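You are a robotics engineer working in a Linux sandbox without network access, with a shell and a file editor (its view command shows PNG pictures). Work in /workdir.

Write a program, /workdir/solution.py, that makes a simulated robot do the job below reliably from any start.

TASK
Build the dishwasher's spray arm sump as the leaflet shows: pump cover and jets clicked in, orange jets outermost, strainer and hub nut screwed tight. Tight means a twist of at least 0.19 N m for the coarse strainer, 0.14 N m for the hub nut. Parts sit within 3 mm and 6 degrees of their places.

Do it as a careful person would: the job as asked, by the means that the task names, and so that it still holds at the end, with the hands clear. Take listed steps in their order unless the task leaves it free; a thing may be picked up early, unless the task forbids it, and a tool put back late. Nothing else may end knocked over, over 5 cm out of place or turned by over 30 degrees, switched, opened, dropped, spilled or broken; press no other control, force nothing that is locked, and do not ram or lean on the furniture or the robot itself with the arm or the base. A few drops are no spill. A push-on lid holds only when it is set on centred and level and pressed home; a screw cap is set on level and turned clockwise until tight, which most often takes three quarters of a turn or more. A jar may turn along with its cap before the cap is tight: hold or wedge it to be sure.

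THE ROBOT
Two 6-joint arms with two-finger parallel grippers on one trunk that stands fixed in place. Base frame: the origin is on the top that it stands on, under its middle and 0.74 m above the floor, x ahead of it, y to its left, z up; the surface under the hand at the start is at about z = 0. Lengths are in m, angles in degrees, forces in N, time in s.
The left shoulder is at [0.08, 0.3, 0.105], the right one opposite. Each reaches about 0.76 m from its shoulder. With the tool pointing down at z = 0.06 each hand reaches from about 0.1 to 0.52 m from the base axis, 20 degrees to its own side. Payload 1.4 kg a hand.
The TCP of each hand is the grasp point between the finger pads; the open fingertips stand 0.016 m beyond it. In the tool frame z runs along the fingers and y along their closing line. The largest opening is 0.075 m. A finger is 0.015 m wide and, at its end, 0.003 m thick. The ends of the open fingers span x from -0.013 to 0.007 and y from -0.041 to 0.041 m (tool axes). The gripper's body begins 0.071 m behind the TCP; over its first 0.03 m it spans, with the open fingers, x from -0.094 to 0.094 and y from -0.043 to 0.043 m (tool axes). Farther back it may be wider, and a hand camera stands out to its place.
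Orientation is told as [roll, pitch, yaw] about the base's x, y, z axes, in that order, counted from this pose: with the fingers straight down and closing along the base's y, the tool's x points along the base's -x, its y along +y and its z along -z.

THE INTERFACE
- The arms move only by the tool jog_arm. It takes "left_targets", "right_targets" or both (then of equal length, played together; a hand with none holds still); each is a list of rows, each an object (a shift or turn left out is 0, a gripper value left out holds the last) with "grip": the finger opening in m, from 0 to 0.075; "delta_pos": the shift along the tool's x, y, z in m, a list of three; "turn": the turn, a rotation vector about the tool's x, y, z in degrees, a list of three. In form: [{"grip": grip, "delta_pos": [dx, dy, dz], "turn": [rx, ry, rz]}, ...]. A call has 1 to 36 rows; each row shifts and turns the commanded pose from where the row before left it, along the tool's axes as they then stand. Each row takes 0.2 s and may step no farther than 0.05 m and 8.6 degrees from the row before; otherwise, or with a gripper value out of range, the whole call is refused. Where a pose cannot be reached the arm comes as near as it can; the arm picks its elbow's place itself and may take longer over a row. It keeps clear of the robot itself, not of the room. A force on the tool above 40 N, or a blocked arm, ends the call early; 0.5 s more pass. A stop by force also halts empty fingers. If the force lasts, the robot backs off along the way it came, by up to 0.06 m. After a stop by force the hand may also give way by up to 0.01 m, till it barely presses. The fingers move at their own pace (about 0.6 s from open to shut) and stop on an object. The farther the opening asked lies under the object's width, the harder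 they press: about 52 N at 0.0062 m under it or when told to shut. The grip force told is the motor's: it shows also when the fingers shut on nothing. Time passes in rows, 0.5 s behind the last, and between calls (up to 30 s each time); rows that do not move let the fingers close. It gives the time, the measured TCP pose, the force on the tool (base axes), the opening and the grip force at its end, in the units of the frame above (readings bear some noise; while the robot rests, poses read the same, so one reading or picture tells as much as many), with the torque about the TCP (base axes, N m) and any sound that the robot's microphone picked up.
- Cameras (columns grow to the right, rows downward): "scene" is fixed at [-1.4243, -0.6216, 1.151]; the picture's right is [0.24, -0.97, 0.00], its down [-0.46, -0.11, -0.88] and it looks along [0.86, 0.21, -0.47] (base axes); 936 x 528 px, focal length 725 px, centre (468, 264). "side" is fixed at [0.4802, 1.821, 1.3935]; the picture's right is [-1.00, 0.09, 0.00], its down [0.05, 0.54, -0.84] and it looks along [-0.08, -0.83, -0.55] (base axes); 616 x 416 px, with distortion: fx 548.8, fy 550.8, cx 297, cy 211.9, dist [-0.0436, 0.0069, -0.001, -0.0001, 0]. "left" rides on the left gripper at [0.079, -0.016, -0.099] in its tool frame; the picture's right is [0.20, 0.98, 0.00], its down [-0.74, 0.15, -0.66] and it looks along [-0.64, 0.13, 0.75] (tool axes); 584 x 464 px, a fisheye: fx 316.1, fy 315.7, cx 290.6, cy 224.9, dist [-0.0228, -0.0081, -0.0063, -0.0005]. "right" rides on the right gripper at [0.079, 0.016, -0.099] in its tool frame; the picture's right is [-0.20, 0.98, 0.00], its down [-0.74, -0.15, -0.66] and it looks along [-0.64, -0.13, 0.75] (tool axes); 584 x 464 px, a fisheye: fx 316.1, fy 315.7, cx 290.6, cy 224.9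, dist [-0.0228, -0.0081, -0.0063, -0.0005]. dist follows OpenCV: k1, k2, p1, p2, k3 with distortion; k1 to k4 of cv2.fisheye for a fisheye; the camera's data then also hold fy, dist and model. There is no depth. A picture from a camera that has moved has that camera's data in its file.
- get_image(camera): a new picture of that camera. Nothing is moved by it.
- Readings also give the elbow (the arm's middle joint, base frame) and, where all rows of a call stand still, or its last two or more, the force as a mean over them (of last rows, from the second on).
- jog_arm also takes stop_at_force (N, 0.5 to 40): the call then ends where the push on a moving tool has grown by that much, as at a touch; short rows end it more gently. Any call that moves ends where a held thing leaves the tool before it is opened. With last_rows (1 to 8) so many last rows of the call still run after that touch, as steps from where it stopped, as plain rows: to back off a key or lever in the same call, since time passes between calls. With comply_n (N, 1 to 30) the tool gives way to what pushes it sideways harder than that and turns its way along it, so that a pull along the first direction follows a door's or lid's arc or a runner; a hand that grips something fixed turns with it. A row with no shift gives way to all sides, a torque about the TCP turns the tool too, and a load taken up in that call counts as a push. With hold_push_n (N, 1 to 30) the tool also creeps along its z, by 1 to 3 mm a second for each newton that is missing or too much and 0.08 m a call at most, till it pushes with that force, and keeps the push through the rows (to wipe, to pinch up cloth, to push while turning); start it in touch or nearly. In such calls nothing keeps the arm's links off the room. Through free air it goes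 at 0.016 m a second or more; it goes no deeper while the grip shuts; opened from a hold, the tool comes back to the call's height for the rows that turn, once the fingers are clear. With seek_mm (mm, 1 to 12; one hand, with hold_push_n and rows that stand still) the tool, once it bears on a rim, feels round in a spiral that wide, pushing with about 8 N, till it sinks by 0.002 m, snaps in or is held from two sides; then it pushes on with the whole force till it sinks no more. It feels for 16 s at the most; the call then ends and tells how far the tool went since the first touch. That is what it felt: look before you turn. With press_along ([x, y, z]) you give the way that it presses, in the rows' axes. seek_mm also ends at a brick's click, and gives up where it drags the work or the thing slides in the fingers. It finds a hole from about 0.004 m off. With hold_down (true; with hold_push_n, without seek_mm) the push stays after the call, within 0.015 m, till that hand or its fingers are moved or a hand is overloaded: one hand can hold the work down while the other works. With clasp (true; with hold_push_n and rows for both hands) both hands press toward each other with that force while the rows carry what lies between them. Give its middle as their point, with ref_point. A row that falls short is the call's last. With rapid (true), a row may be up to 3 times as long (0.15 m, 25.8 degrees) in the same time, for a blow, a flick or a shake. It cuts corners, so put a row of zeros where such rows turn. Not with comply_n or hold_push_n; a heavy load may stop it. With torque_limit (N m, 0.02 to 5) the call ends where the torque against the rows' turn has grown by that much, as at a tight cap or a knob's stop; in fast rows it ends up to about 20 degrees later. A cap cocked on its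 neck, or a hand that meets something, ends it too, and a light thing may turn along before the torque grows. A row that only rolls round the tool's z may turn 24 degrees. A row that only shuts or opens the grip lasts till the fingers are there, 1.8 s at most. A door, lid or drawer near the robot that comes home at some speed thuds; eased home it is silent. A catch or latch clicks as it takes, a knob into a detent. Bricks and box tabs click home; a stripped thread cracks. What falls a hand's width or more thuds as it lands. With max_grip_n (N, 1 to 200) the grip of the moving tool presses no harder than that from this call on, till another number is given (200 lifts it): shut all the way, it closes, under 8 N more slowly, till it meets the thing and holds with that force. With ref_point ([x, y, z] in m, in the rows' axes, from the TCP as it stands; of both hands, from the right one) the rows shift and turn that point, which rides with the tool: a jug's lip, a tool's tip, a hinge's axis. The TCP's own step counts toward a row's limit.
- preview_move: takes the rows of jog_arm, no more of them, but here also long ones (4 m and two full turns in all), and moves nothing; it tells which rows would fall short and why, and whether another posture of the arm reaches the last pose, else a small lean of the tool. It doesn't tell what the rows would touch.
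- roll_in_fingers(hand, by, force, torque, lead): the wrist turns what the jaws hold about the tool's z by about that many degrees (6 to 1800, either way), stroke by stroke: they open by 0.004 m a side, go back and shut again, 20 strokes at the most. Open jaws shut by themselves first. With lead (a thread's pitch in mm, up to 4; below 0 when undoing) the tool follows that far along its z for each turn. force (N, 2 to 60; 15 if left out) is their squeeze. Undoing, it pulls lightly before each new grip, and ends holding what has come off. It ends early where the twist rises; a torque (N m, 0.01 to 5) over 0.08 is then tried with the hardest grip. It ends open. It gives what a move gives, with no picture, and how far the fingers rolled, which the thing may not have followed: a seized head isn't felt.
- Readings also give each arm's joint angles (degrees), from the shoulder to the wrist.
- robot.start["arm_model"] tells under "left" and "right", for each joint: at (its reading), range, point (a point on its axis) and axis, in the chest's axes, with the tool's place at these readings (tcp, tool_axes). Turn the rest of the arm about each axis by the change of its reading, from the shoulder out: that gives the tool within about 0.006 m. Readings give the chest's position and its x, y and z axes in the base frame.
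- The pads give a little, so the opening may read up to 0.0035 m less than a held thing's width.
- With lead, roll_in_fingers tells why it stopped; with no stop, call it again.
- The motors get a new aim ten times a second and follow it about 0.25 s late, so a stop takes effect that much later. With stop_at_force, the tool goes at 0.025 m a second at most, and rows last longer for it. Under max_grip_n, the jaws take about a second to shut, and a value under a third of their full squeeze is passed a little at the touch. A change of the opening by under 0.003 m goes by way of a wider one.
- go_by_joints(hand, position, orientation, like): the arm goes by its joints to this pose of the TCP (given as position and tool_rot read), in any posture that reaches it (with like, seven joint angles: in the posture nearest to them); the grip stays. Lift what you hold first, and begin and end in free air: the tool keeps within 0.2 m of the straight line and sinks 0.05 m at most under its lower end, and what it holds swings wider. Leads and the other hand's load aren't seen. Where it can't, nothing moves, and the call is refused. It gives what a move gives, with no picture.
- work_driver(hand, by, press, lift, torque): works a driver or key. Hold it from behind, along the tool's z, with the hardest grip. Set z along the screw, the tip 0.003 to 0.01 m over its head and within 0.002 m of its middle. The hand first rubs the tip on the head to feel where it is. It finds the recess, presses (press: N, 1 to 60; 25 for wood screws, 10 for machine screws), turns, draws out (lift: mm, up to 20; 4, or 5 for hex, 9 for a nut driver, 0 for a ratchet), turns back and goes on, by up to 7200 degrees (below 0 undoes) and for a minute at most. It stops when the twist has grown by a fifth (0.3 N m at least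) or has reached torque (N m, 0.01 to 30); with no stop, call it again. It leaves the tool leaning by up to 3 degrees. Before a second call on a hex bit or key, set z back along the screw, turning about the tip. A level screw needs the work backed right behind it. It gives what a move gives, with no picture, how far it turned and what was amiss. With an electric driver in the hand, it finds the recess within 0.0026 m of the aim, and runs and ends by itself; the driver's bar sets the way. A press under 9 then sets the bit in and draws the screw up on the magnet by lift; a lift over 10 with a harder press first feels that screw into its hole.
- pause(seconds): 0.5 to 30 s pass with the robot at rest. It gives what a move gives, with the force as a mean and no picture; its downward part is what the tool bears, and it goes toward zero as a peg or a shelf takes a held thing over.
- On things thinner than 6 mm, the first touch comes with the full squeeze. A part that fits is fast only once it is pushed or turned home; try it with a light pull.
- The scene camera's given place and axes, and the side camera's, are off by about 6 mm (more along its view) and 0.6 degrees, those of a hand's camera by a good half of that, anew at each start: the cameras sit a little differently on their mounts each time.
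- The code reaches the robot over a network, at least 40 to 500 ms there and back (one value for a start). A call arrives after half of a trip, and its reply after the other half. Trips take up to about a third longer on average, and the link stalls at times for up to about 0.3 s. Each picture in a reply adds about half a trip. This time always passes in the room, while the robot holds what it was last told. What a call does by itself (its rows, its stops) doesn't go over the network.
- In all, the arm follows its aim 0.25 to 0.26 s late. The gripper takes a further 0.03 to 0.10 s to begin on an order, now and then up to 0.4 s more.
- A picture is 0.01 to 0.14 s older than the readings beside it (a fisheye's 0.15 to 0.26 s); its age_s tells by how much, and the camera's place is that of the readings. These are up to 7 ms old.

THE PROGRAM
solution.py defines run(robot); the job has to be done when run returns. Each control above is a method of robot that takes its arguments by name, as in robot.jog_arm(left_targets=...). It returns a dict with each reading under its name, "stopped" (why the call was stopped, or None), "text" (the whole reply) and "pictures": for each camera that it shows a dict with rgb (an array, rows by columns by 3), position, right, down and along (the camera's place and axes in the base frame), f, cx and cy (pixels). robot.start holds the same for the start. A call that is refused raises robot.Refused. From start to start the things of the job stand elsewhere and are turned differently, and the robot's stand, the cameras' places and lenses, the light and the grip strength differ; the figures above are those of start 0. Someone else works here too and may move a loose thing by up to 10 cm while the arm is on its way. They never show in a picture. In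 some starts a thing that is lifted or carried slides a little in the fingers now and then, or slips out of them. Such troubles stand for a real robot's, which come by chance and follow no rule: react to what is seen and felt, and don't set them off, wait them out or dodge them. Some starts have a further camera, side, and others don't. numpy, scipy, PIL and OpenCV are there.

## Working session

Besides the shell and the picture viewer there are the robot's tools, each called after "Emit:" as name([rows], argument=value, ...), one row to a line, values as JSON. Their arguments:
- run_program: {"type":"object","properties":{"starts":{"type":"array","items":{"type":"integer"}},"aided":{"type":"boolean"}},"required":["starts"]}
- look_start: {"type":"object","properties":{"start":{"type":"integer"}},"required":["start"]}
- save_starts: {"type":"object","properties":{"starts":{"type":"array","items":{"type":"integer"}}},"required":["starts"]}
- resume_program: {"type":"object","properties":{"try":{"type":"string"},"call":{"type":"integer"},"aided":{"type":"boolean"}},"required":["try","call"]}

Start 0 reads:
time: 0.0
left_position: [0.3976, 0.2942, 0.1133]
left_tool_rot: [-0.7, 0.6, 0.3]
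left_contact_force: [-0.1, -0.7, -0.6]
left_wrist_torque: [-0.04, -0.02, 0.03]
left_gripper_width: 0.0748
left_grip_force: 0.2
left_joint angles: [0.5, 25.1, 0.0, 76.6, 78.9, 89.3, 0.8]
left_elbow: [0.1904, 0.297, 0.3439]
right_position: [0.187, -0.6293, 0.1165]
right_tool_rot: [0.0, 0.6, -1.0]
right_contact_force: [0.2, 0.2, -0.4]
right_wrist_torque: [0.0, -0.03, -0.02]
right_gripper_width: 0.0752
right_grip_force: 0.1
right_joint angles: [-62.4, 22.5, 0.0, 79.6, 78.3, 90.6, -61.4]
right_elbow: [0.1163, -0.4059, 0.3478]
chest position: [-0.0, -0.0, 0.1048]
chest axes: [[1.0, 0.0, 0.0], [0.0, 1.0, 0.0], [0.0, 0.0, 1.0]]
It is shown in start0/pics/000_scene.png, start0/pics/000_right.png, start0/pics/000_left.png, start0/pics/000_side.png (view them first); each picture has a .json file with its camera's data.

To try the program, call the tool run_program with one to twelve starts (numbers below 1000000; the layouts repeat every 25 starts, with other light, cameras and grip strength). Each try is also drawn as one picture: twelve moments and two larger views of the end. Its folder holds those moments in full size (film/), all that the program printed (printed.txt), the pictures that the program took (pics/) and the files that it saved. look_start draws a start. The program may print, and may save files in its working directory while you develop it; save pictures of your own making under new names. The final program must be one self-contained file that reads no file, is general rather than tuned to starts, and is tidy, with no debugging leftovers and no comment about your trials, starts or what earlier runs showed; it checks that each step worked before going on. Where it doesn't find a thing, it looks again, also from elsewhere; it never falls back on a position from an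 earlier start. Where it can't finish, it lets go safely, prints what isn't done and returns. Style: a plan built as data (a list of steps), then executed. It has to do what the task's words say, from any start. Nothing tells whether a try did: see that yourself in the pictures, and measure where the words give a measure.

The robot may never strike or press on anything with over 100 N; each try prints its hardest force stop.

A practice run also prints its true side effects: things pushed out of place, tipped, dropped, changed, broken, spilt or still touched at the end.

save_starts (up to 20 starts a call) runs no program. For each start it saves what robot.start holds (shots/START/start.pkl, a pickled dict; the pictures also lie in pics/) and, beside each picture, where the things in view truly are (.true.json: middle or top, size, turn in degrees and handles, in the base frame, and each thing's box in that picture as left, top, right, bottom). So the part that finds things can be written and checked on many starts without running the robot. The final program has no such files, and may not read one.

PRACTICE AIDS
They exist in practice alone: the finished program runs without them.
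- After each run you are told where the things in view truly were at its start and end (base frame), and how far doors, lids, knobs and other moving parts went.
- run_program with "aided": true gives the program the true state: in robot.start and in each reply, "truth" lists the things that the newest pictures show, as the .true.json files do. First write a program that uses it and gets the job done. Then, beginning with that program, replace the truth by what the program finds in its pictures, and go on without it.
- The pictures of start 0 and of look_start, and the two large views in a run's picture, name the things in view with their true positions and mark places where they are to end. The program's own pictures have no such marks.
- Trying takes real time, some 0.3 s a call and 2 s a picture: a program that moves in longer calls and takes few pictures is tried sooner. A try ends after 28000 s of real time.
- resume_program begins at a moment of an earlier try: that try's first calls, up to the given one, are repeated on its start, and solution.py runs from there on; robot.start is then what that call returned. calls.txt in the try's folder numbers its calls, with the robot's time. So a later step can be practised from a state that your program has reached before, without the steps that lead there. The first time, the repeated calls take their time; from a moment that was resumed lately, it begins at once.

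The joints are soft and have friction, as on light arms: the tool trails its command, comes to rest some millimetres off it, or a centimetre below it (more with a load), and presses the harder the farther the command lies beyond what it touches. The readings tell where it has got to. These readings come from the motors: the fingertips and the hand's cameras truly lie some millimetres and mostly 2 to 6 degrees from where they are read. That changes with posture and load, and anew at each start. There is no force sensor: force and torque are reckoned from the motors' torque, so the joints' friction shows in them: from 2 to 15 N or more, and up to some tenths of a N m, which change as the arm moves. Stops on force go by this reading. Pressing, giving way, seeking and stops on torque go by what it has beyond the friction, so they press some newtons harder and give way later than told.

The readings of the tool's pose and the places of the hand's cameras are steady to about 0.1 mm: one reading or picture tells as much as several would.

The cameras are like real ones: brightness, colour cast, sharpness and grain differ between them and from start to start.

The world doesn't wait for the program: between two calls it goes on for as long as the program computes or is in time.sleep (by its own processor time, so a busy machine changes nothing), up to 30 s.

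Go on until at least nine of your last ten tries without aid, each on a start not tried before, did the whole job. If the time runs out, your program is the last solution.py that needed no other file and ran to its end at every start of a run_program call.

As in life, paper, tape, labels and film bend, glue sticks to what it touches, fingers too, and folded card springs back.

```bash
cd /workdir; ls -laR . | head -60; cat start0/pics/*.json | head -150; nproc; free -g; python3 -c "import cv2, numpy, scipy; print(cv2.__version__, numpy.__version__, scipy.__version__)"
```

```text
.:
total 16
drwxr-xr-x  4 agent agent 4096 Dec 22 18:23 .
drwxr-xr-x 22 root  root  4096 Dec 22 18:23 ..
drwxr-xr-x  2 agent agent 4096 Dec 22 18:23 pics
drwxr-xr-x  3 agent agent 4096 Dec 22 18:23 start0

./pics:
total 8
drwxr-xr-x 2 agent agent 4096 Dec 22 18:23 .
drwxr-xr-x 4 agent agent 4096 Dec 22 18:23 ..

./start0:
total 12
drwxr-xr-x 3 agent agent 4096 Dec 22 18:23 .
drwxr-xr-x 4 agent agent 4096 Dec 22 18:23 ..
drwxr-xr-x 2 agent agent 4096 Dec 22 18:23 pics

./start0/pics:
total 1644
drwxr-xr-x 2 agent agent   4096 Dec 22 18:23 .
drwxr-xr-x 3 agent agent   4096 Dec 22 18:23 ..
-rw-r--r-- 1 agent agent    278 Jan  1  1970 000_left.json
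-rw-r--r-- 1 agent agent 326809 Jan  1  1970 000_left.png
-rw-r--r-- 1 agent agent    280 Jan  1  1970 000_right.json
-rw-r--r-- 1 agent agent 334678 Jan  1  1970 000_right.png
-rw-r--r-- 1 agent agent    198 Jan  1  1970 000_scene.json
-rw-r--r-- 1 agent agent 673655 Jan  1  1970 000_scene.png
-rw-r--r-- 1 agent agent    275 Jan  1  1970 000_side.json
-rw-r--r-- 1 agent agent 319210 Jan  1  1970 000_side.png
{"position": [0.3194, 0.2789, 0.2137], "right": [-0.2089, 0.9779, -0.0096], "down": [0.7441, 0.1653, 0.6473], "along": [0.6346, 0.1281, -0.7622], "f": 316.1, "cx": 290.6, "cy": 224.9, "fy": 315.7, "dist": [-0.0228, -0.0081, -0.0063, -0.0005], "model": "fisheye", "age_s": 0.228}{"position": [0.1088, -0.6121, 0.2165], "right": [0.2197, 0.9756, -0.0007], "down": [0.7429, -0.1668, 0.6483], "along": [0.6322, -0.1429, -0.7614], "f": 316.1, "cx": 290.6, "cy": 224.9, "fy": 315.7, "dist": [-0.0228, -0.0081, -0.0063, -0.0005], "model": "fisheye", "age_s": 0.191}{"position": [-1.4243, -0.6216, 1.151], "right": [0.2363, -0.9717, 0.0], "down": [-0.4613, -0.1122, -0.8801], "along": [0.8552, 0.208, -0.4747], "f": 725.3, "cx": 468.0, "cy": 264.0, "age_s": 0.084}{"position": [0.4802, 1.821, 1.3935], "right": [-0.9959, 0.0908, 0.0], "down": [0.0496, 0.5441, -0.8375], "along": [-0.076, -0.8341, -0.5464], "f": 548.8, "cx": 297.0, "cy": 211.9, "fy": 550.8, "dist": [-0.0436, 0.0069, -0.001, -0.0001, 0], "model": "radial", "age_s": 0.096}2
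               total        used        free      shared  buff/cache   available
Mem:               3           0           3           0           0           3
Swap:              0           0           0
4.12.0 2.3.5 1.16.1
```

View /workdir/start0/pics/000_scene.png

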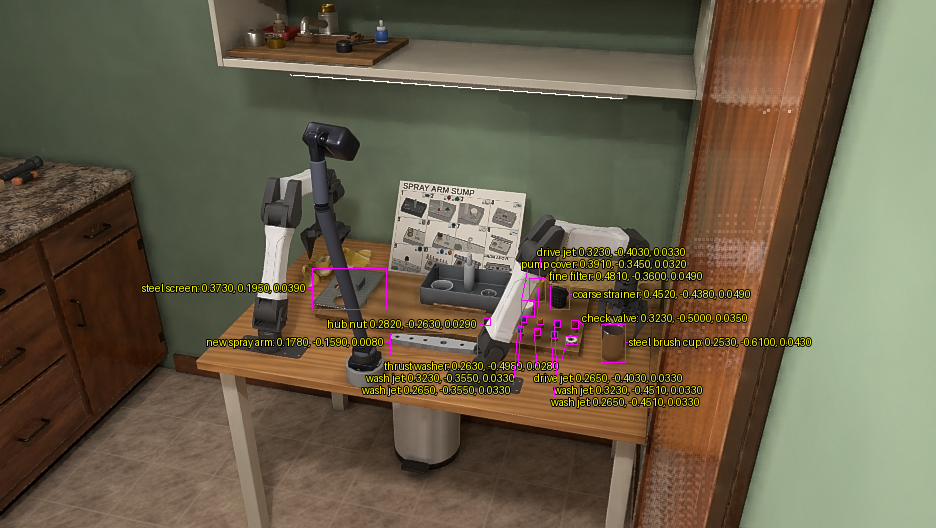

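View /workdir/start0/pics/000_right.png

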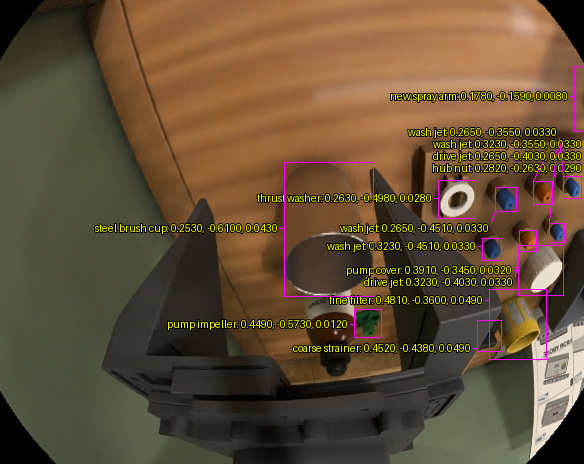

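View /workdir/start0/pics/000_left.png

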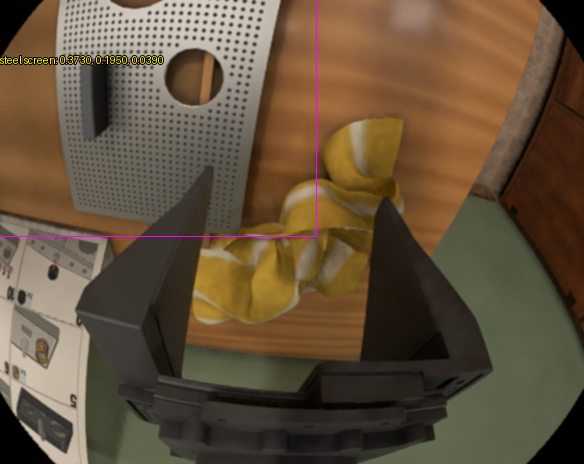

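View /workdir/start0/pics/000_side.png

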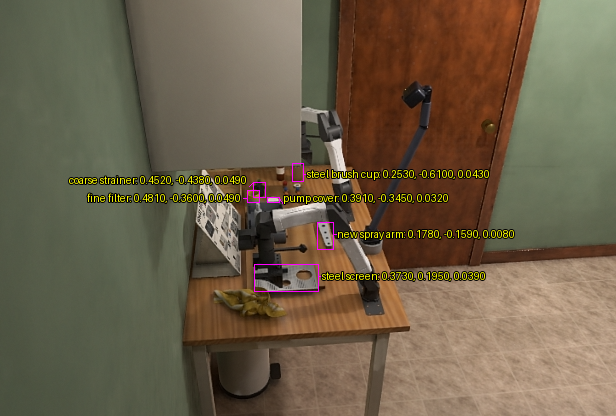

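Emit:
save_starts(starts=[0,1,2,3,4,5,6,7,8,9,10,11,12,13,14,15,16,17,18,19])

```text
shots/0: start.pkl, pics/000_scene.true.json, pics/000_right.true.json, pics/000_left.true.json, pics/000_side.true.json
shots/1: start.pkl, pics/000_scene.true.json, pics/000_right.true.json, pics/000_left.true.json, pics/000_side.true.json
shots/2: start.pkl, pics/000_scene.true.json, pics/000_right.true.json, pics/000_left.true.json, pics/000_side.true.json
shots/3: start.pkl, pics/000_scene.true.json, pics/000_right.true.json, pics/000_left.true.json, pics/000_side.true.json
shots/4: start.pkl, pics/000_scene.true.json, pics/000_right.true.json, pics/000_left.true.json
shots/5: start.pkl, pics/000_scene.true.json, pics/000_right.true.json, pics/000_left.true.json, pics/000_side.true.json
shots/6: start.pkl, pics/000_scene.true.json, pics/000_right.true.json, pics/000_left.true.json, pics/000_side.true.json
shots/7: start.pkl, pics/000_scene.true.json, pics/000_right.true.json, pics/000_left.true.json
shots/8: start.pkl, pics/000_scene.true.json, pics/000_right.true.json, pics/000_left.true.json, pics/000_side.true.json
shots/9: start.pkl, pics/000_scene.true.json, pics/000_right.true.json, pics/000_left.true.json, pics/000_side.true.json
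shots/10: start.pkl, pics/000_scene.true.json, pics/000_right.true.json, pics/000_left.true.json, pics/000_side.true.json
shots/11: start.pkl, pics/000_scene.true.json, pics/000_right.true.json, pics/000_left.true.json, pics/000_side.true.json
shots/12: start.pkl, pics/000_scene.true.json, pics/000_right.true.json, pics/000_left.true.json
shots/13: start.pkl, pics/000_scene.true.json, pics/000_right.true.json, pics/000_left.true.json, pics/000_side.true.json
shots/14: start.pkl, pics/000_scene.true.json, pics/000_right.true.json, pics/000_left.true.json, pics/000_side.true.json
shots/15: start.pkl, pics/000_scene.true.json, pics/000_right.true.json, pics/000_left.true.json, pics/000_side.true.json
shots/16: start.pkl, pics/000_scene.true.json, pics/000_right.true.json, pics/000_left.true.json, pics/000_side.true.json
shots/17: start.pkl, pics/000_scene.true.json, pics/000_right.true.json, pics/000_left.true.json
shots/18: start.pkl, pics/000_scene.true.json, pics/000_right.true.json, pics/000_left.true.json, pics/000_side.true.json
shots/19: start.pkl, pics/000_scene.true.json, pics/000_right.true.json, pics/000_left.true.json, pics/000_side.true.json
```

Emit:
save_starts(starts=[20,21,22,23,24])

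```text
shots/20: start.pkl, pics/000_scene.true.json, pics/000_right.true.json, pics/000_left.true.json, pics/000_side.true.json
shots/21: start.pkl, pics/000_scene.true.json, pics/000_right.true.json, pics/000_left.true.json, pics/000_side.true.json
shots/22: start.pkl, pics/000_scene.true.json, pics/000_right.true.json, pics/000_left.true.json, pics/000_side.true.json
shots/23: start.pkl, pics/000_scene.true.json, pics/000_right.true.json, pics/000_left.true.json, pics/000_side.true.json
start 24: the simulator could not run this start; take another
```

```bash
cd /workdir; python3 -c "
import json,pickle
d=json.load(open('shots/0/pics/000_scene.true.json'))
print(type(d))
for t in (d if isinstance(d,list) else d.items()): print(t)
s=pickle.load(open('shots/0/start.pkl','rb'))
for k,v in s.items():
    if k=='pictures': print({c:list(p.keys()) for c,p in v.items()})
    elif k=='text': print(v[:1500])
    else: print(k,v)
"
```

```text
<class 'dict'>
('time_s', 0.0)
('things', [{'name': 'pump impeller', 'centre': [0.449, -0.573, 0.012], 'size': [0.035, 0.035, 0.024], 'yaw': -71.0, 'tilt': 0, 'foot_top_z': [0.0, 0.024]}, {'name': 'check valve', 'centre': [0.323, -0.5, 0.035], 'size': [0.02, 0.02, 0.029], 'yaw': -90.0, 'tilt': 0, 'foot_top_z': [0.02, 0.049], 'box': [571, 320, 578, 328]}, {'name': 'steel screen', 'centre': [0.373, 0.195, 0.039], 'size': [0.238, 0.148, 0.025], 'yaw': 0.0, 'tilt': 0, 'foot_top_z': [0.027, 0.052], 'box': [312, 268, 386, 309]}, {'name': 'fine filter', 'centre': [0.481, -0.36, 0.049], 'size': [0.056, 0.056, 0.062], 'yaw': -90.0, 'tilt': 0, 'foot_top_z': [0.018, 0.08], 'box': [529, 278, 545, 301]}, {'name': 'thrust washer', 'centre': [0.263, -0.498, 0.028], 'size': [0.032, 0.032, 0.004], 'yaw': -90.0, 'tilt': 0, 'foot_top_z': [0.026, 0.03],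 'box': [565, 336, 577, 344]}, {'name': 'new spray arm', 'centre': [0.178, -0.159, 0.008], 'size': [0.3, 0.044, 0.016], 'yaw': 92.0, 'tilt': 0, 'foot_top_z': [0.0, 0.016], 'box': [390, 333, 477, 355]}, {'name': 'pump cover', 'centre': [0.391, -0.345, 0.032], 'size': [0.055, 0.055, 0.028], 'yaw': -90.0, 'tilt': 0, 'foot_top_z': [0.018, 0.046], 'box': [521, 300, 534, 316]}, {'name': 'coarse strainer', 'centre': [0.452, -0.438, 0.049], 'size': [0.056, 0.056, 0.061], 'yaw': 76.0, 'tilt': 0, 'foot_top_z': [0.018, 0.079], 'box': [550, 285, 569, 309]}, {'name': 'hub nut', 'centre': [0.282, -0.263, 0.029], 'size': [0.032, 0.032, 0.022], 'yaw': 88.0, 'tilt': 0, 'foot_top_z': [0.018, 0.04], 'box': [483, 318, 490, 325]}, {'name': 'drive jet', 'centre': [0.265, -0.403, 0.033], 'size': [0.016, 0.016, 0.022], 'yaw': -90.0, 'tilt': 0, 'foot_top_z': [0.022, 0.044], 'box': [534, 328, 540, 335]}, {'name': 'wash jet', 'centre': [0.323, -0.355, 0.033], 'size': [0.016, 0.016, 0.022], 'yaw': -90.0, 'tilt': 0, 'foot_top_z': [0.022, 0.044], 'box': [521, 315, 526, 322]}, {'name': 'wash jet', 'centre': [0.323, -0.451, 0.033], 'size': [0.016, 0.016, 0.022], 'yaw': -90.0, 'tilt': 0, 'foot_top_z': [0.022, 0.044], 'box': [554, 320, 560, 327]}, {'name': 'wash jet', 'centre': [0.265, -0.355, 0.033], 'size': [0.016, 0.016, 0.022], 'yaw': -90.0, 'tilt': 0, 'foot_top_z': [0.022, 0.044], 'box': [517, 326, 523, 333]}, {'name': 'wash jet', 'centre': [0.265, -0.451, 0.033], 'size': [0.016, 0.016, 0.022], 'yaw': -90.0, 'tilt': 0, 'foot_top_z': [0.022, 0.044], 'box': [551, 331, 557, 338]}, {'name': 'drive jet', 'centre': [0.323, -0.403, 0.033], 'size': [0.016, 0.016, 0.022], 'yaw': -90.0, 'tilt': 0, 'foot_top_z': [0.022, 0.044], 'box': [537, 317, 543, 324]}, {'name': 'steel brush cup', 'centre': [0.253, -0.61,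 0.043], 'size': [0.055, 0.055, 0.085], 'yaw': 0.0, 'tilt': 0, 'foot_top_z': [0.0, 0.085], 'box': [601, 324, 625, 362]}])
stopped None
time: 0.0
left_position: [0.3976, 0.2942, 0.1133]
left_tool_rot: [-0.7, 0.6, 0.3]
left_contact_force: [-0.1, -0.7, -0.6]
left_wrist_torque: [-0.04, -0.02, 0.03]
left_gripper_width: 0.0748
left_grip_force: 0.2
left_joint angles: [0.5, 25.1, 0.0, 76.6, 78.9, 89.3, 0.8]
left_elbow: [0.1904, 0.297, 0.3439]
right_position: [0.187, -0.6293, 0.1165]
right_tool_rot: [0.0, 0.6, -1.0]
right_contact_force: [0.2, 0.2, -0.4]
right_wrist_torque: [0.0, -0.03, -0.02]
right_gripper_width: 0.0752
right_grip_force: 0.1
right_joint angles: [-62.4, 22.5, 0.0, 79.6, 78.3, 90.6, -61.4]
right_elbow: [0.1163, -0.4059, 0.3478]
chest position: [-0.0, -0.0, 0.1048]
chest axes: [[1.0, 0.0, 0.0], [0.0, 1.0, 0.0], [0.0, 0.0, 1.0]]
time 0.0
left_position [0.3976, 0.2942, 0.1133]
left_tool_rot [-0.7, 0.6, 0.3]
left_contact_force [-0.1, -0.7, -0.6]
left_wrist_torque [-0.04, -0.02, 0.03]
left_gripper_width 0.0748
left_grip_force 0.2
left_joint angles [0.5, 25.1, 0.0, 76.6, 78.9, 89.3, 0.8]
left_elbow [0.1904, 0.297, 0.3439]
right_position [0.187, -0.6293, 0.1165]
right_tool_rot [0.0, 0.6, -1.0]
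right_contact_force [0.2, 0.2, -0.4]
right_wrist_torque [0.0, -0.03, -0.02]
right_gripper_width 0.0752
right_grip_force 0.1
right_joint angles [-62.4, 22.5, 0.0, 79.6, 78.3, 90.6, -61.4]
right_elbow [0.1163, -0.4059, 0.3478]
chest position [-0.0, -0.0, 0.1048]
chest axes [[1.0, 0.0, 0.0], [0.0, 1.0, 0.0], [0.0, 0.0, 1.0]]
{'scene': ['position', 'right', 'down', 'along', 'f', 'cx', 'cy', 'age_s', 'rgb'], 'right': ['position', 'right', 'down', 'along', 'f', 'cx', 'cy', 'fy', 'dist', 'model', 'age_s', 'rgb'], 'left': ['position', 'right', 'down', 'along', 'f', 'cx', 'cy', 'fy', 'dist', 'model', 'age_s', 'rgb'], 'side': ['position', 'right', 'down', 'along', 'f', 'cx', 'cy', 'fy', 'dist', 'model', 'age_s', 'rgb']}
arm_model {'left': {'at': [0.52, 25.11, 0.0, 76.6, 78.86, 89.25, 0.83], 'range': [[-148.0, 173.0], [-88.0, 118.0], [0.0, 0.0], [2.0, 175.0], [-88.0, 88.0], [2.0, 178.0], [-118.0, 118.0]], 'point': [[0.06, 0.3, -0.0409], [0.08, 0.2998, 0.0], [0.08, 0.2998, 0.0], [0.192, 0.2988, 0.2391], [0.4441, 0.2965, 0.2481], [0.4829, 0.2961, 0.1737], [0.443, 0.296, 0.1388]], 'axis': [[0.0, 0.0, -1.0], [0.0091, 1.0, 0.0], [0.0, 0.0, 0.0], [0.0091, 1.0, 0.0], [0.0091, 1.0, 0.0], [0.9999, -0.0091, -0.0099], [0.01, 0.013, 0.9999]], 'slides': [False, False, False, False, False, False, False], 'tcp': [0.3977, 0.2941, 0.0083], 'tool_axes': [[-0.9999, -0.0054, 0.0101], [-0.0056, 0.9999, -0.0129], [-0.01, -0.013, -0.9999]]}, 'right': {'at': [-62.4, 22.48, 0.0, 79.6, 78.26, 90.55, -61.37], 'range': [[-148.0, 173.0], [-88.0, 118.0], [0.0, 0.0], [2.0, 175.0], [-88.0, 88.0], [2.0, 178.0], [-118.0, 118.0]], 'point': [[0.06, -0.3, -0.0409], [0.0693, -0.3177, 0.0], [0.0693, -0.3177, 0.0], [0.1161, -0.4072, 0.244], [0.2329, -0.6306, 0.2514], [0.2509, -0.6652, 0.1771], [0.2322, -0.6302, 0.1421]],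 'axis': [[0.0, 0.0, 1.0], [0.8862, 0.4633, 0.0], [0.0, 0.0, 0.0], [0.8862, 0.4633, 0.0], [0.8862, 0.4633, 0.0], [-0.4633, 0.8862, 0.0059], [-0.0113, 0.0008, -0.9999]], 'slides': [False, False, False, False, False, False, False], 'tcp': [0.1868, -0.6293, 0.0116], 'tool_axes': [[-0.9998, 0.0179, 0.0113], [0.0179, 0.9998, 0.0006], [-0.0113, 0.0008, -0.9999]]}}
```

```bash
cd /workdir; python3 -c "
import cv2
im=cv2.imread('shots/0/pics/000_scene.png')
c=im[160:400,280:660]
cv2.imwrite('/tmp/a.png',cv2.resize(c,None,fx=3.5,fy=3.5,interpolation=cv2.INTER_CUBIC))
"
```

```text
(no output)
```

View /tmp/a.png

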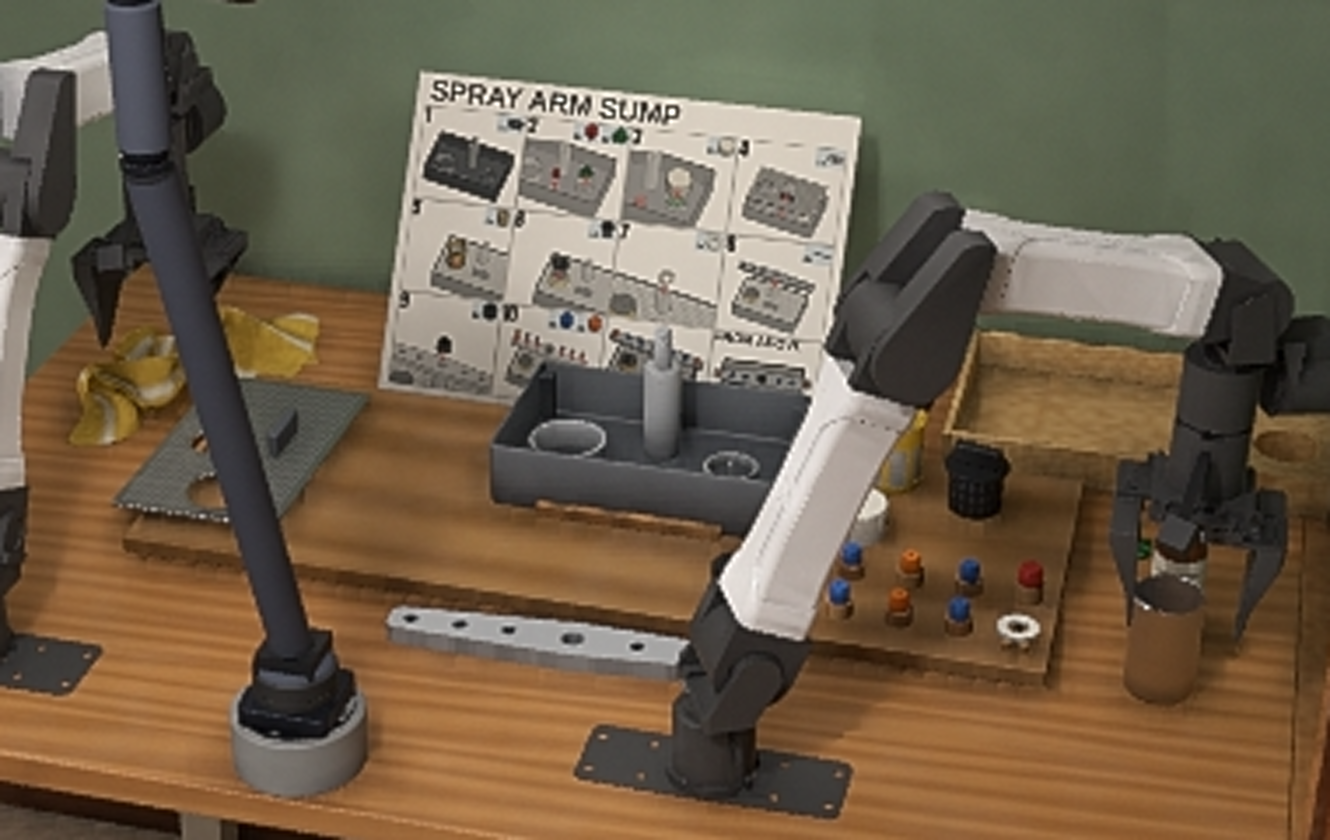

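```bash
cd /workdir; python3 -c "
import json,pickle,glob
for s in range(24):
    T={}
    for f in glob.glob(f'shots/{s}/pics/*.true.json'):
        d=json.load(open(f))
        for t in d['things']: T[(t['name'],tuple(t['centre']))]=t
    st=pickle.load(open(f'shots/{s}/start.pkl','rb'))
    ab={'pump impeller':'imp','check valve':'valve','steel screen':'scr','fine filter':'fine','thrust washer':'wash','new spray arm':'arm','pump cover':'cov','coarse strainer':'str','hub nut':'nut','drive jet':'D','wash jet':'W'}
    print(s,' '.join('%s(%d,%d,%d%s)'%(ab.get(k[0],k[0]),k[1][0]*1000,k[1][1]*1000,k[1][2]*1000, ';%d'%T[k]['yaw'] if k[0] in('steel screen','new spray arm') else '') for k in sorted(T) if k[0] not in ('drive jet','wash jet')))
"
```

```text
0 valve(323,-500,35) str(452,-438,49) fine(481,-360,49) nut(282,-263,29) arm(178,-159,8;92) cov(391,-345,32) imp(449,-573,12) steel brush cup(253,-610,43) scr(373,195,39;0) wash(263,-498,28)
1 valve(323,-500,35) str(492,-608,26) fine(481,-360,49) nut(165,-515,11) arm(273,-170,26;-90) cov(188,-217,14) imp(432,-427,30) steel brush cup(253,-610,43) scr(373,195,39;0) wash(263,-498,28)
2 valve(323,-500,35) str(401,-424,49) fine(481,-360,49) nut(204,-529,11) arm(179,-204,8;81) cov(404,-507,32) imp(414,-580,12) steel brush cup(253,-610,43) scr(373,195,39;0) wash(263,-498,28)
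3 valve(323,-500,35) str(189,-328,31) fine(481,-360,49) nut(445,-503,29) arm(216,-111,25;-125) cov(401,-398,32) imp(179,-459,12) steel brush cup(253,-610,43) scr(373,195,39;0) wash(263,-498,28)
4 valve(323,-500,35) str(497,-600,27) fine(481,-360,49) nut(444,-439,29) arm(239,-124,26;57) cov(391,-345,32) imp(207,-422,20) steel brush cup(253,-610,43) scr(373,195,39;0) wash(263,-498,28)
5 valve(323,-500,35) str(436,-464,49) fine(481,-360,49) nut(176,-467,11) arm(292,-158,26;86) cov(194,-160,14) imp(464,-564,12) steel brush cup(253,-610,43) scr(373,195,39;0) wash(263,-498,28)
6 valve(323,-500,35) str(472,-498,49) fine(481,-360,49) nut(178,-535,11) arm(185,-247,8;-87) cov(300,-272,32) imp(293,-183,30) steel brush cup(253,-610,43) scr(373,195,39;0) wash(263,-498,28)
7 valve(323,-500,35) str(478,-460,49) fine(481,-360,49) nut(205,-380,11) arm(241,-166,26;-94) cov(441,-578,14) imp(404,-334,30) steel brush cup(253,-610,43) scr(373,195,39;0) wash(263,-498,28)
8 valve(323,-500,35) str(383,-513,49) fine(481,-360,49) nut(201,-412,11) arm(186,-142,19;104) cov(403,-380,32) imp(482,-562,12) steel brush cup(253,-610,43) scr(373,195,39;0) wash(263,-498,28)
9 valve(323,-500,35) str(187,-449,31) fine(481,-360,49) nut(425,-548,11) arm(198,-142,21;109) cov(391,-345,32) imp(491,-427,30) steel brush cup(253,-610,43) scr(373,195,39;0) wash(263,-498,28)
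10 valve(323,-500,35) str(491,-589,26) fine(481,-360,49) nut(198,-412,11) arm(179,-157,8;94) cov(382,-497,32) imp(398,-425,30) steel brush cup(253,-610,43) scr(373,195,39;0) wash(263,-498,28)
11 valve(323,-500,35) str(475,-551,31) fine(481,-360,49) nut(388,-514,29) arm(185,-157,8;88) cov(296,-168,32) imp(190,-384,12) steel brush cup(253,-610,43) scr(373,195,39;0) wash(263,-498,28)
12 valve(323,-500,35) str(262,-284,49) fine(481,-360,49) nut(201,-447,11) arm(176,-180,8;84) cov(272,-195,32) imp(382,-551,12) steel brush cup(253,-610,43) scr(373,195,39;0) wash(263,-498,28)
13 valve(323,-500,35) str(441,-604,26) fine(481,-360,49) nut(360,-554,16) arm(191,-181,8;-88) cov(391,-345,32) imp(380,-454,30) steel brush cup(253,-610,43) scr(373,195,39;0) wash(263,-498,28)
14 valve(323,-500,35) str(454,-561,31) fine(481,-360,49) nut(432,-433,29) arm(196,-82,22;116) cov(391,-345,32) imp(207,-459,20) steel brush cup(253,-610,43) scr(373,195,39;0) wash(263,-498,28)
15 valve(323,-500,35) str(453,-567,31) fine(481,-360,49) nut(447,-490,29) arm(273,-170,26;-90) cov(180,-376,14) imp(209,-314,20) steel brush cup(253,-610,43) scr(373,195,39;0) wash(263,-498,28)
16 valve(323,-500,35) str(490,-502,49) fine(481,-360,49) nut(204,-520,11) arm(273,-170,26;-90) cov(389,-414,32) imp(203,-239,20) steel brush cup(253,-610,43) scr(373,195,39;0) wash(263,-498,28)
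17 valve(323,-500,35) str(424,-460,49) fine(481,-360,49) nut(197,-495,16) arm(273,-170,26;-90) cov(170,-213,14) imp(427,-579,12) steel brush cup(253,-610,43) scr(373,195,39;0) wash(263,-498,28)
18 valve(323,-500,35) str(478,-460,49) fine(481,-360,49) nut(152,-297,11) arm(196,-50,23;136) cov(487,-558,14) imp(183,-508,12) steel brush cup(253,-610,43) scr(373,195,39;0) wash(263,-498,28)
19 valve(323,-500,35) str(478,-460,49) fine(481,-360,49) nut(369,-481,29) arm(208,-70,23;114) cov(408,-363,32) imp(406,-558,12) steel brush cup(253,-610,43) scr(373,195,39;0) wash(263,-498,28)
20 valve(323,-500,35) str(432,-596,27) fine(481,-360,49) nut(180,-410,11) arm(250,-184,26;106) cov(408,-410,32) imp(202,-533,12) steel brush cup(253,-610,43) scr(373,195,39;0) wash(263,-498,28)
21 valve(323,-500,35) str(478,-460,49) fine(481,-360,49) nut(269,-206,29) arm(170,-226,8;-101) cov(300,-88,32) imp(295,-300,30) steel brush cup(253,-610,43) scr(373,195,39;0) wash(263,-498,28)
22 valve(323,-500,35) str(454,-466,49) fine(481,-360,49) nut(416,-571,11) arm(204,-158,22;111) cov(196,-358,23) imp(195,-506,12) steel brush cup(253,-610,43) scr(373,195,39;0) wash(263,-498,28)
23 valve(323,-500,35) str(478,-460,49) fine(481,-360,49) nut(165,-385,11) arm(217,-182,25;118) cov(380,-500,32) imp(179,-474,12) steel brush cup(253,-610,43) scr(373,195,39;0) wash(263,-498,28)
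```

```bash
cd /workdir; python3 -c "
import cv2,numpy as np
ims=[cv2.resize(cv2.imread(f'shots/{s}/pics/000_scene.png'),None,fx=0.55,fy=0.55,interpolation=cv2.INTER_AREA) for s in range(1,13)]
print([i.shape for i in ims])
ims=[cv2.resize(i,(515,290)) for i in ims]
cv2.imwrite('/tmp/a.png',np.vstack([np.hstack(ims[i*3:i*3+3]) for i in range(4)]))
"
```

```text
[(290, 515, 3), (290, 515, 3), (290, 515, 3), (290, 515, 3), (290, 515, 3), (290, 515, 3), (290, 515, 3), (290, 515, 3), (290, 515, 3), (290, 515, 3), (290, 515, 3), (290, 515, 3)]
```

View /tmp/a.png

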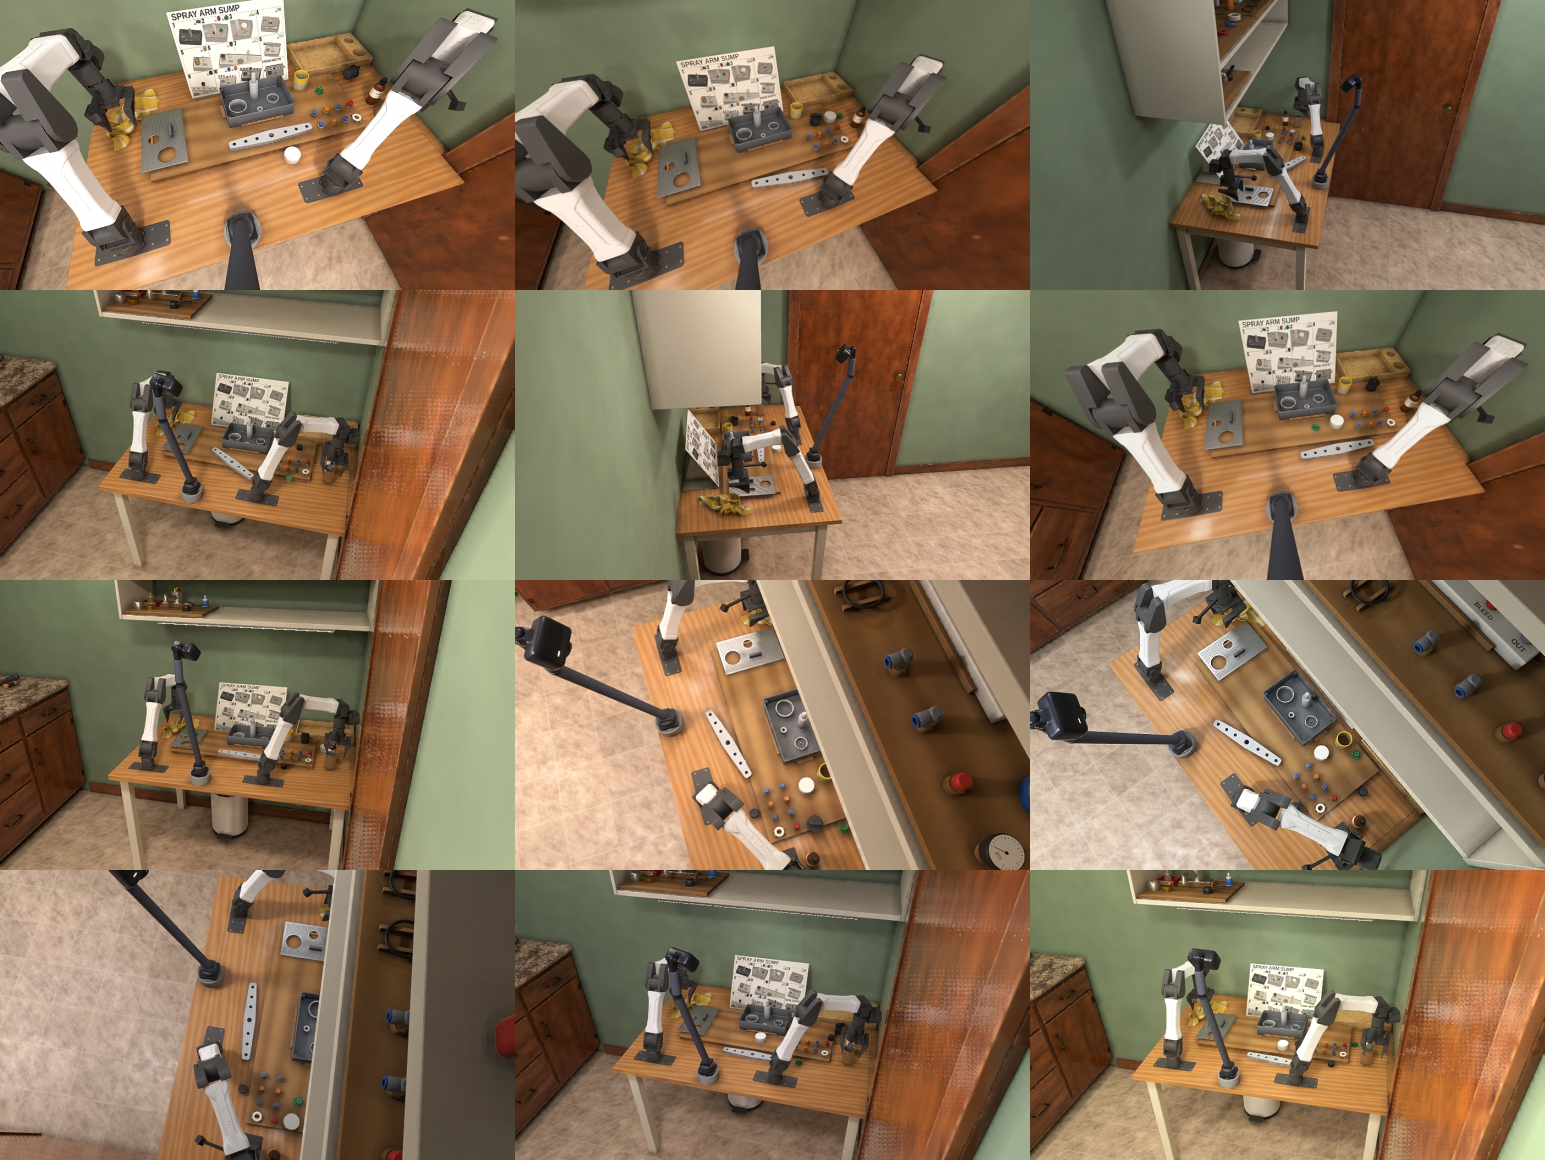

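```bash
cd /workdir; python3 -c "
import json,pickle,glob
keys=set()
for s in range(24):
    T={}
    for f in glob.glob(f'shots/{s}/pics/*.true.json'):
        d=json.load(open(f))
        for k in d:
            if k not in('things','time_s'): print(s,k,d[k])
        for t in d['things']: T[(t['name'],tuple(t['centre']))]=t; keys|=set(t)
    st=pickle.load(open(f'shots/{s}/start.pkl','rb'))
    print(s,st['left_position'],st['right_position'],[(k[0][-6:],T[k]['tilt'],T[k]['foot_top_z']) for k in sorted(T) if T[k]['tilt']])
    J=sorted((k[1][:2],k[0][0]) for k in T if 'jet' in k[0])
    if s==0: J0=J
    if J!=J0: print('   ',J)
print(keys)
import cv2
im=cv2.imread('shots/1/pics/000_scene.png')
c=im[0:320,230:720]
cv2.imwrite('/tmp/a.png',cv2.resize(c,None,fx=3,fy=3,interpolation=cv2.INTER_CUBIC))
"
```

```text
0 [0.3976, 0.2942, 0.1133] [0.187, -0.6293, 0.1165] []
1 [0.3976, 0.2939, 0.1047] [0.1867, -0.6294, 0.1167] [('rainer', 83, [-0.01, 0.063]), ('ub nut', 180, [0.0, 0.022])]
2 [0.3979, 0.2935, 0.1129] [0.1868, -0.6299, 0.1166] []
3 [0.3986, 0.2932, 0.1125] [0.1875, -0.6312, 0.1164] [('ay arm', 10, [-0.001, 0.052])]
4 [0.3985, 0.2933, 0.1128] [0.1865, -0.6296, 0.1166] [('rainer', 83, [-0.014, 0.067]), ('peller', 40, [-0.002, 0.042])]
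5 [0.3987, 0.2941, 0.113] [0.1856, -0.6278, 0.1168] []
6 [0.3972, 0.2933, 0.111] [0.186, -0.628, 0.117] []
7 [0.3986, 0.2934, 0.1133] [0.1873, -0.6307, 0.1166] []
8 [0.3974, 0.2942, 0.1136] [0.1865, -0.6292, 0.1166] [('ay arm', 12, [-0.002, 0.039]), ('peller', 120, [-0.014, 0.039])]
9 [0.3979, 0.2935, 0.1134] [0.1869, -0.6301, 0.1162] [('ay arm', 12, [-0.002, 0.044])]
10 [0.3973, 0.2935, 0.1127] [0.1862, -0.6284, 0.1168] [('rainer', 83, [-0.016, 0.068])]
11 [0.398, 0.2935, 0.1144] [0.1861, -0.6286, 0.1167] []
12 [0.3951, 0.2935, 0.1182] [0.1875, -0.6302, 0.1161] []
13 [0.3972, 0.2938, 0.1121] [0.1876, -0.6299, 0.1156] [('rainer', 83, [-0.01, 0.063]), ('ub nut', 90, [-0.006, 0.039])]
14 [0.3981, 0.2934, 0.113] [0.1868, -0.6293, 0.1166] [('ay arm', 10, [-0.001, 0.045]), ('peller', 43, [-0.005, 0.044])]
15 [0.3974, 0.2937, 0.1136] [0.1858, -0.6281, 0.1163] [('peller', 49, [-0.005, 0.045])]
16 [0.3977, 0.2941, 0.1128] [0.1869, -0.6297, 0.1165] [('peller', 33, [-0.004, 0.043])]
17 [0.3974, 0.2942, 0.1157] [0.1875, -0.6307, 0.117] [('ub nut', 90, [-0.001, 0.033])]
18 [0.3973, 0.2943, 0.1142] [0.1876, -0.6303, 0.1165] [('ub nut', 180, [0.0, 0.022]), ('ay arm', 7, [-0.001, 0.047])]
19 [0.3986, 0.2937, 0.1212] [0.187, -0.6293, 0.1164] [('ay arm', 12, [-0.002, 0.049])]
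20 [0.3975, 0.2928, 0.1124] [0.1877, -0.6295, 0.1165] [('rainer', 83, [-0.013, 0.067])]
21 [0.3983, 0.2937, 0.1127] [0.1879, -0.6305, 0.1158] []
22 [0.398, 0.2933, 0.1208] [0.1869, -0.6291, 0.1165] [('ay arm', 12, [-0.002, 0.047]), (' cover', 21, [-0.004, 0.05])]
23 [0.3977, 0.2936, 0.1133] [0.1866, -0.6292, 0.1171] [('ay arm', 12, [-0.002, 0.052])]
{'foot_top_z', 'size', 'name', 'centre', 'box', 'tilt', 'yaw'}
```

View /tmp/a.png

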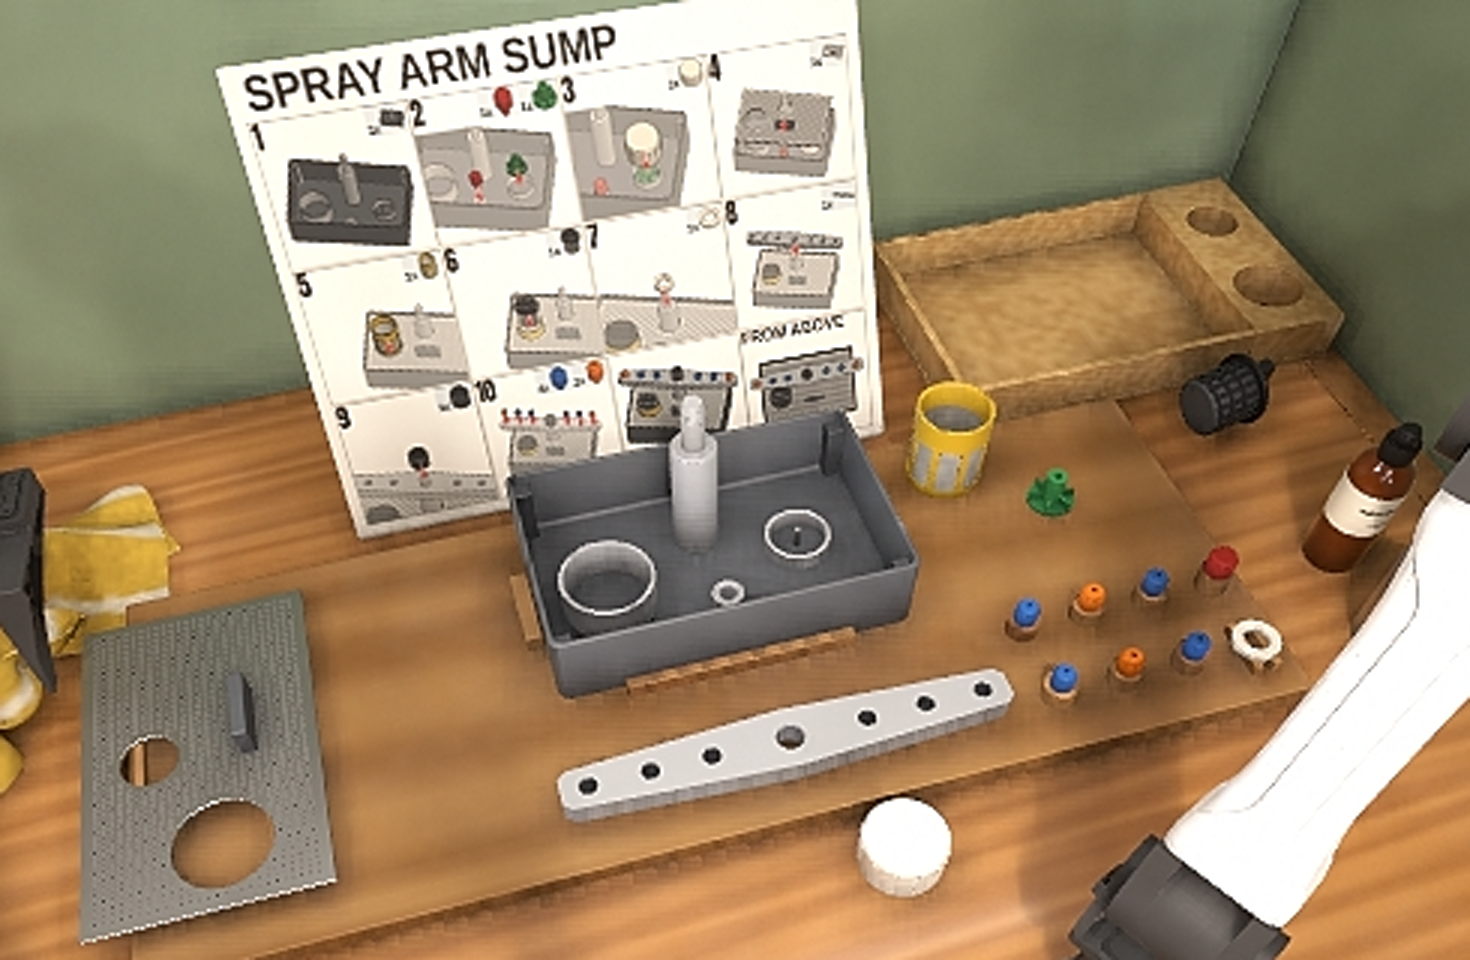

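Emit:
look_start(start=1)

```text
time: 0.0
left_position: [0.3976, 0.2939, 0.1047]
left_tool_rot: [-0.6, 0.7, 0.2]
left_contact_force: [0.4, 0.4, -0.9]
left_wrist_torque: [0.0, -0.04, 0.03]
left_gripper_width: 0.075
left_grip_force: 0.1
left_joint angles: [0.6, 25.2, 0.0, 78.5, 77.0, 89.4, 0.9]
left_elbow: [0.1927, 0.3003, 0.3432]
right_position: [0.1867, -0.6294, 0.1167]
right_tool_rot: [0.0, 0.5, -1.1]
right_contact_force: [-0.6, 0.2, -0.3]
right_wrist_torque: [-0.02, 0.0, 0.0]
right_gripper_width: 0.0752
right_grip_force: 0.1
right_joint angles: [-62.5, 22.5, 0.0, 79.6, 78.2, 90.5, -61.3]
right_elbow: [0.119, -0.4085, 0.3493]
chest position: [0.0, 0.0, 0.1051]
chest axes: [[1.0, 0.0, 0.0], [0.0, 1.0, 0.0], [0.0, 0.0, 1.0]]
head pan, tilt: [-16.0, 58.7]
pictures: runs/003_start1/pics/000_scene.png, runs/003_start1/pics/000_right.png, runs/003_start1/pics/000_left.png, runs/003_start1/pics/000_side.png
```

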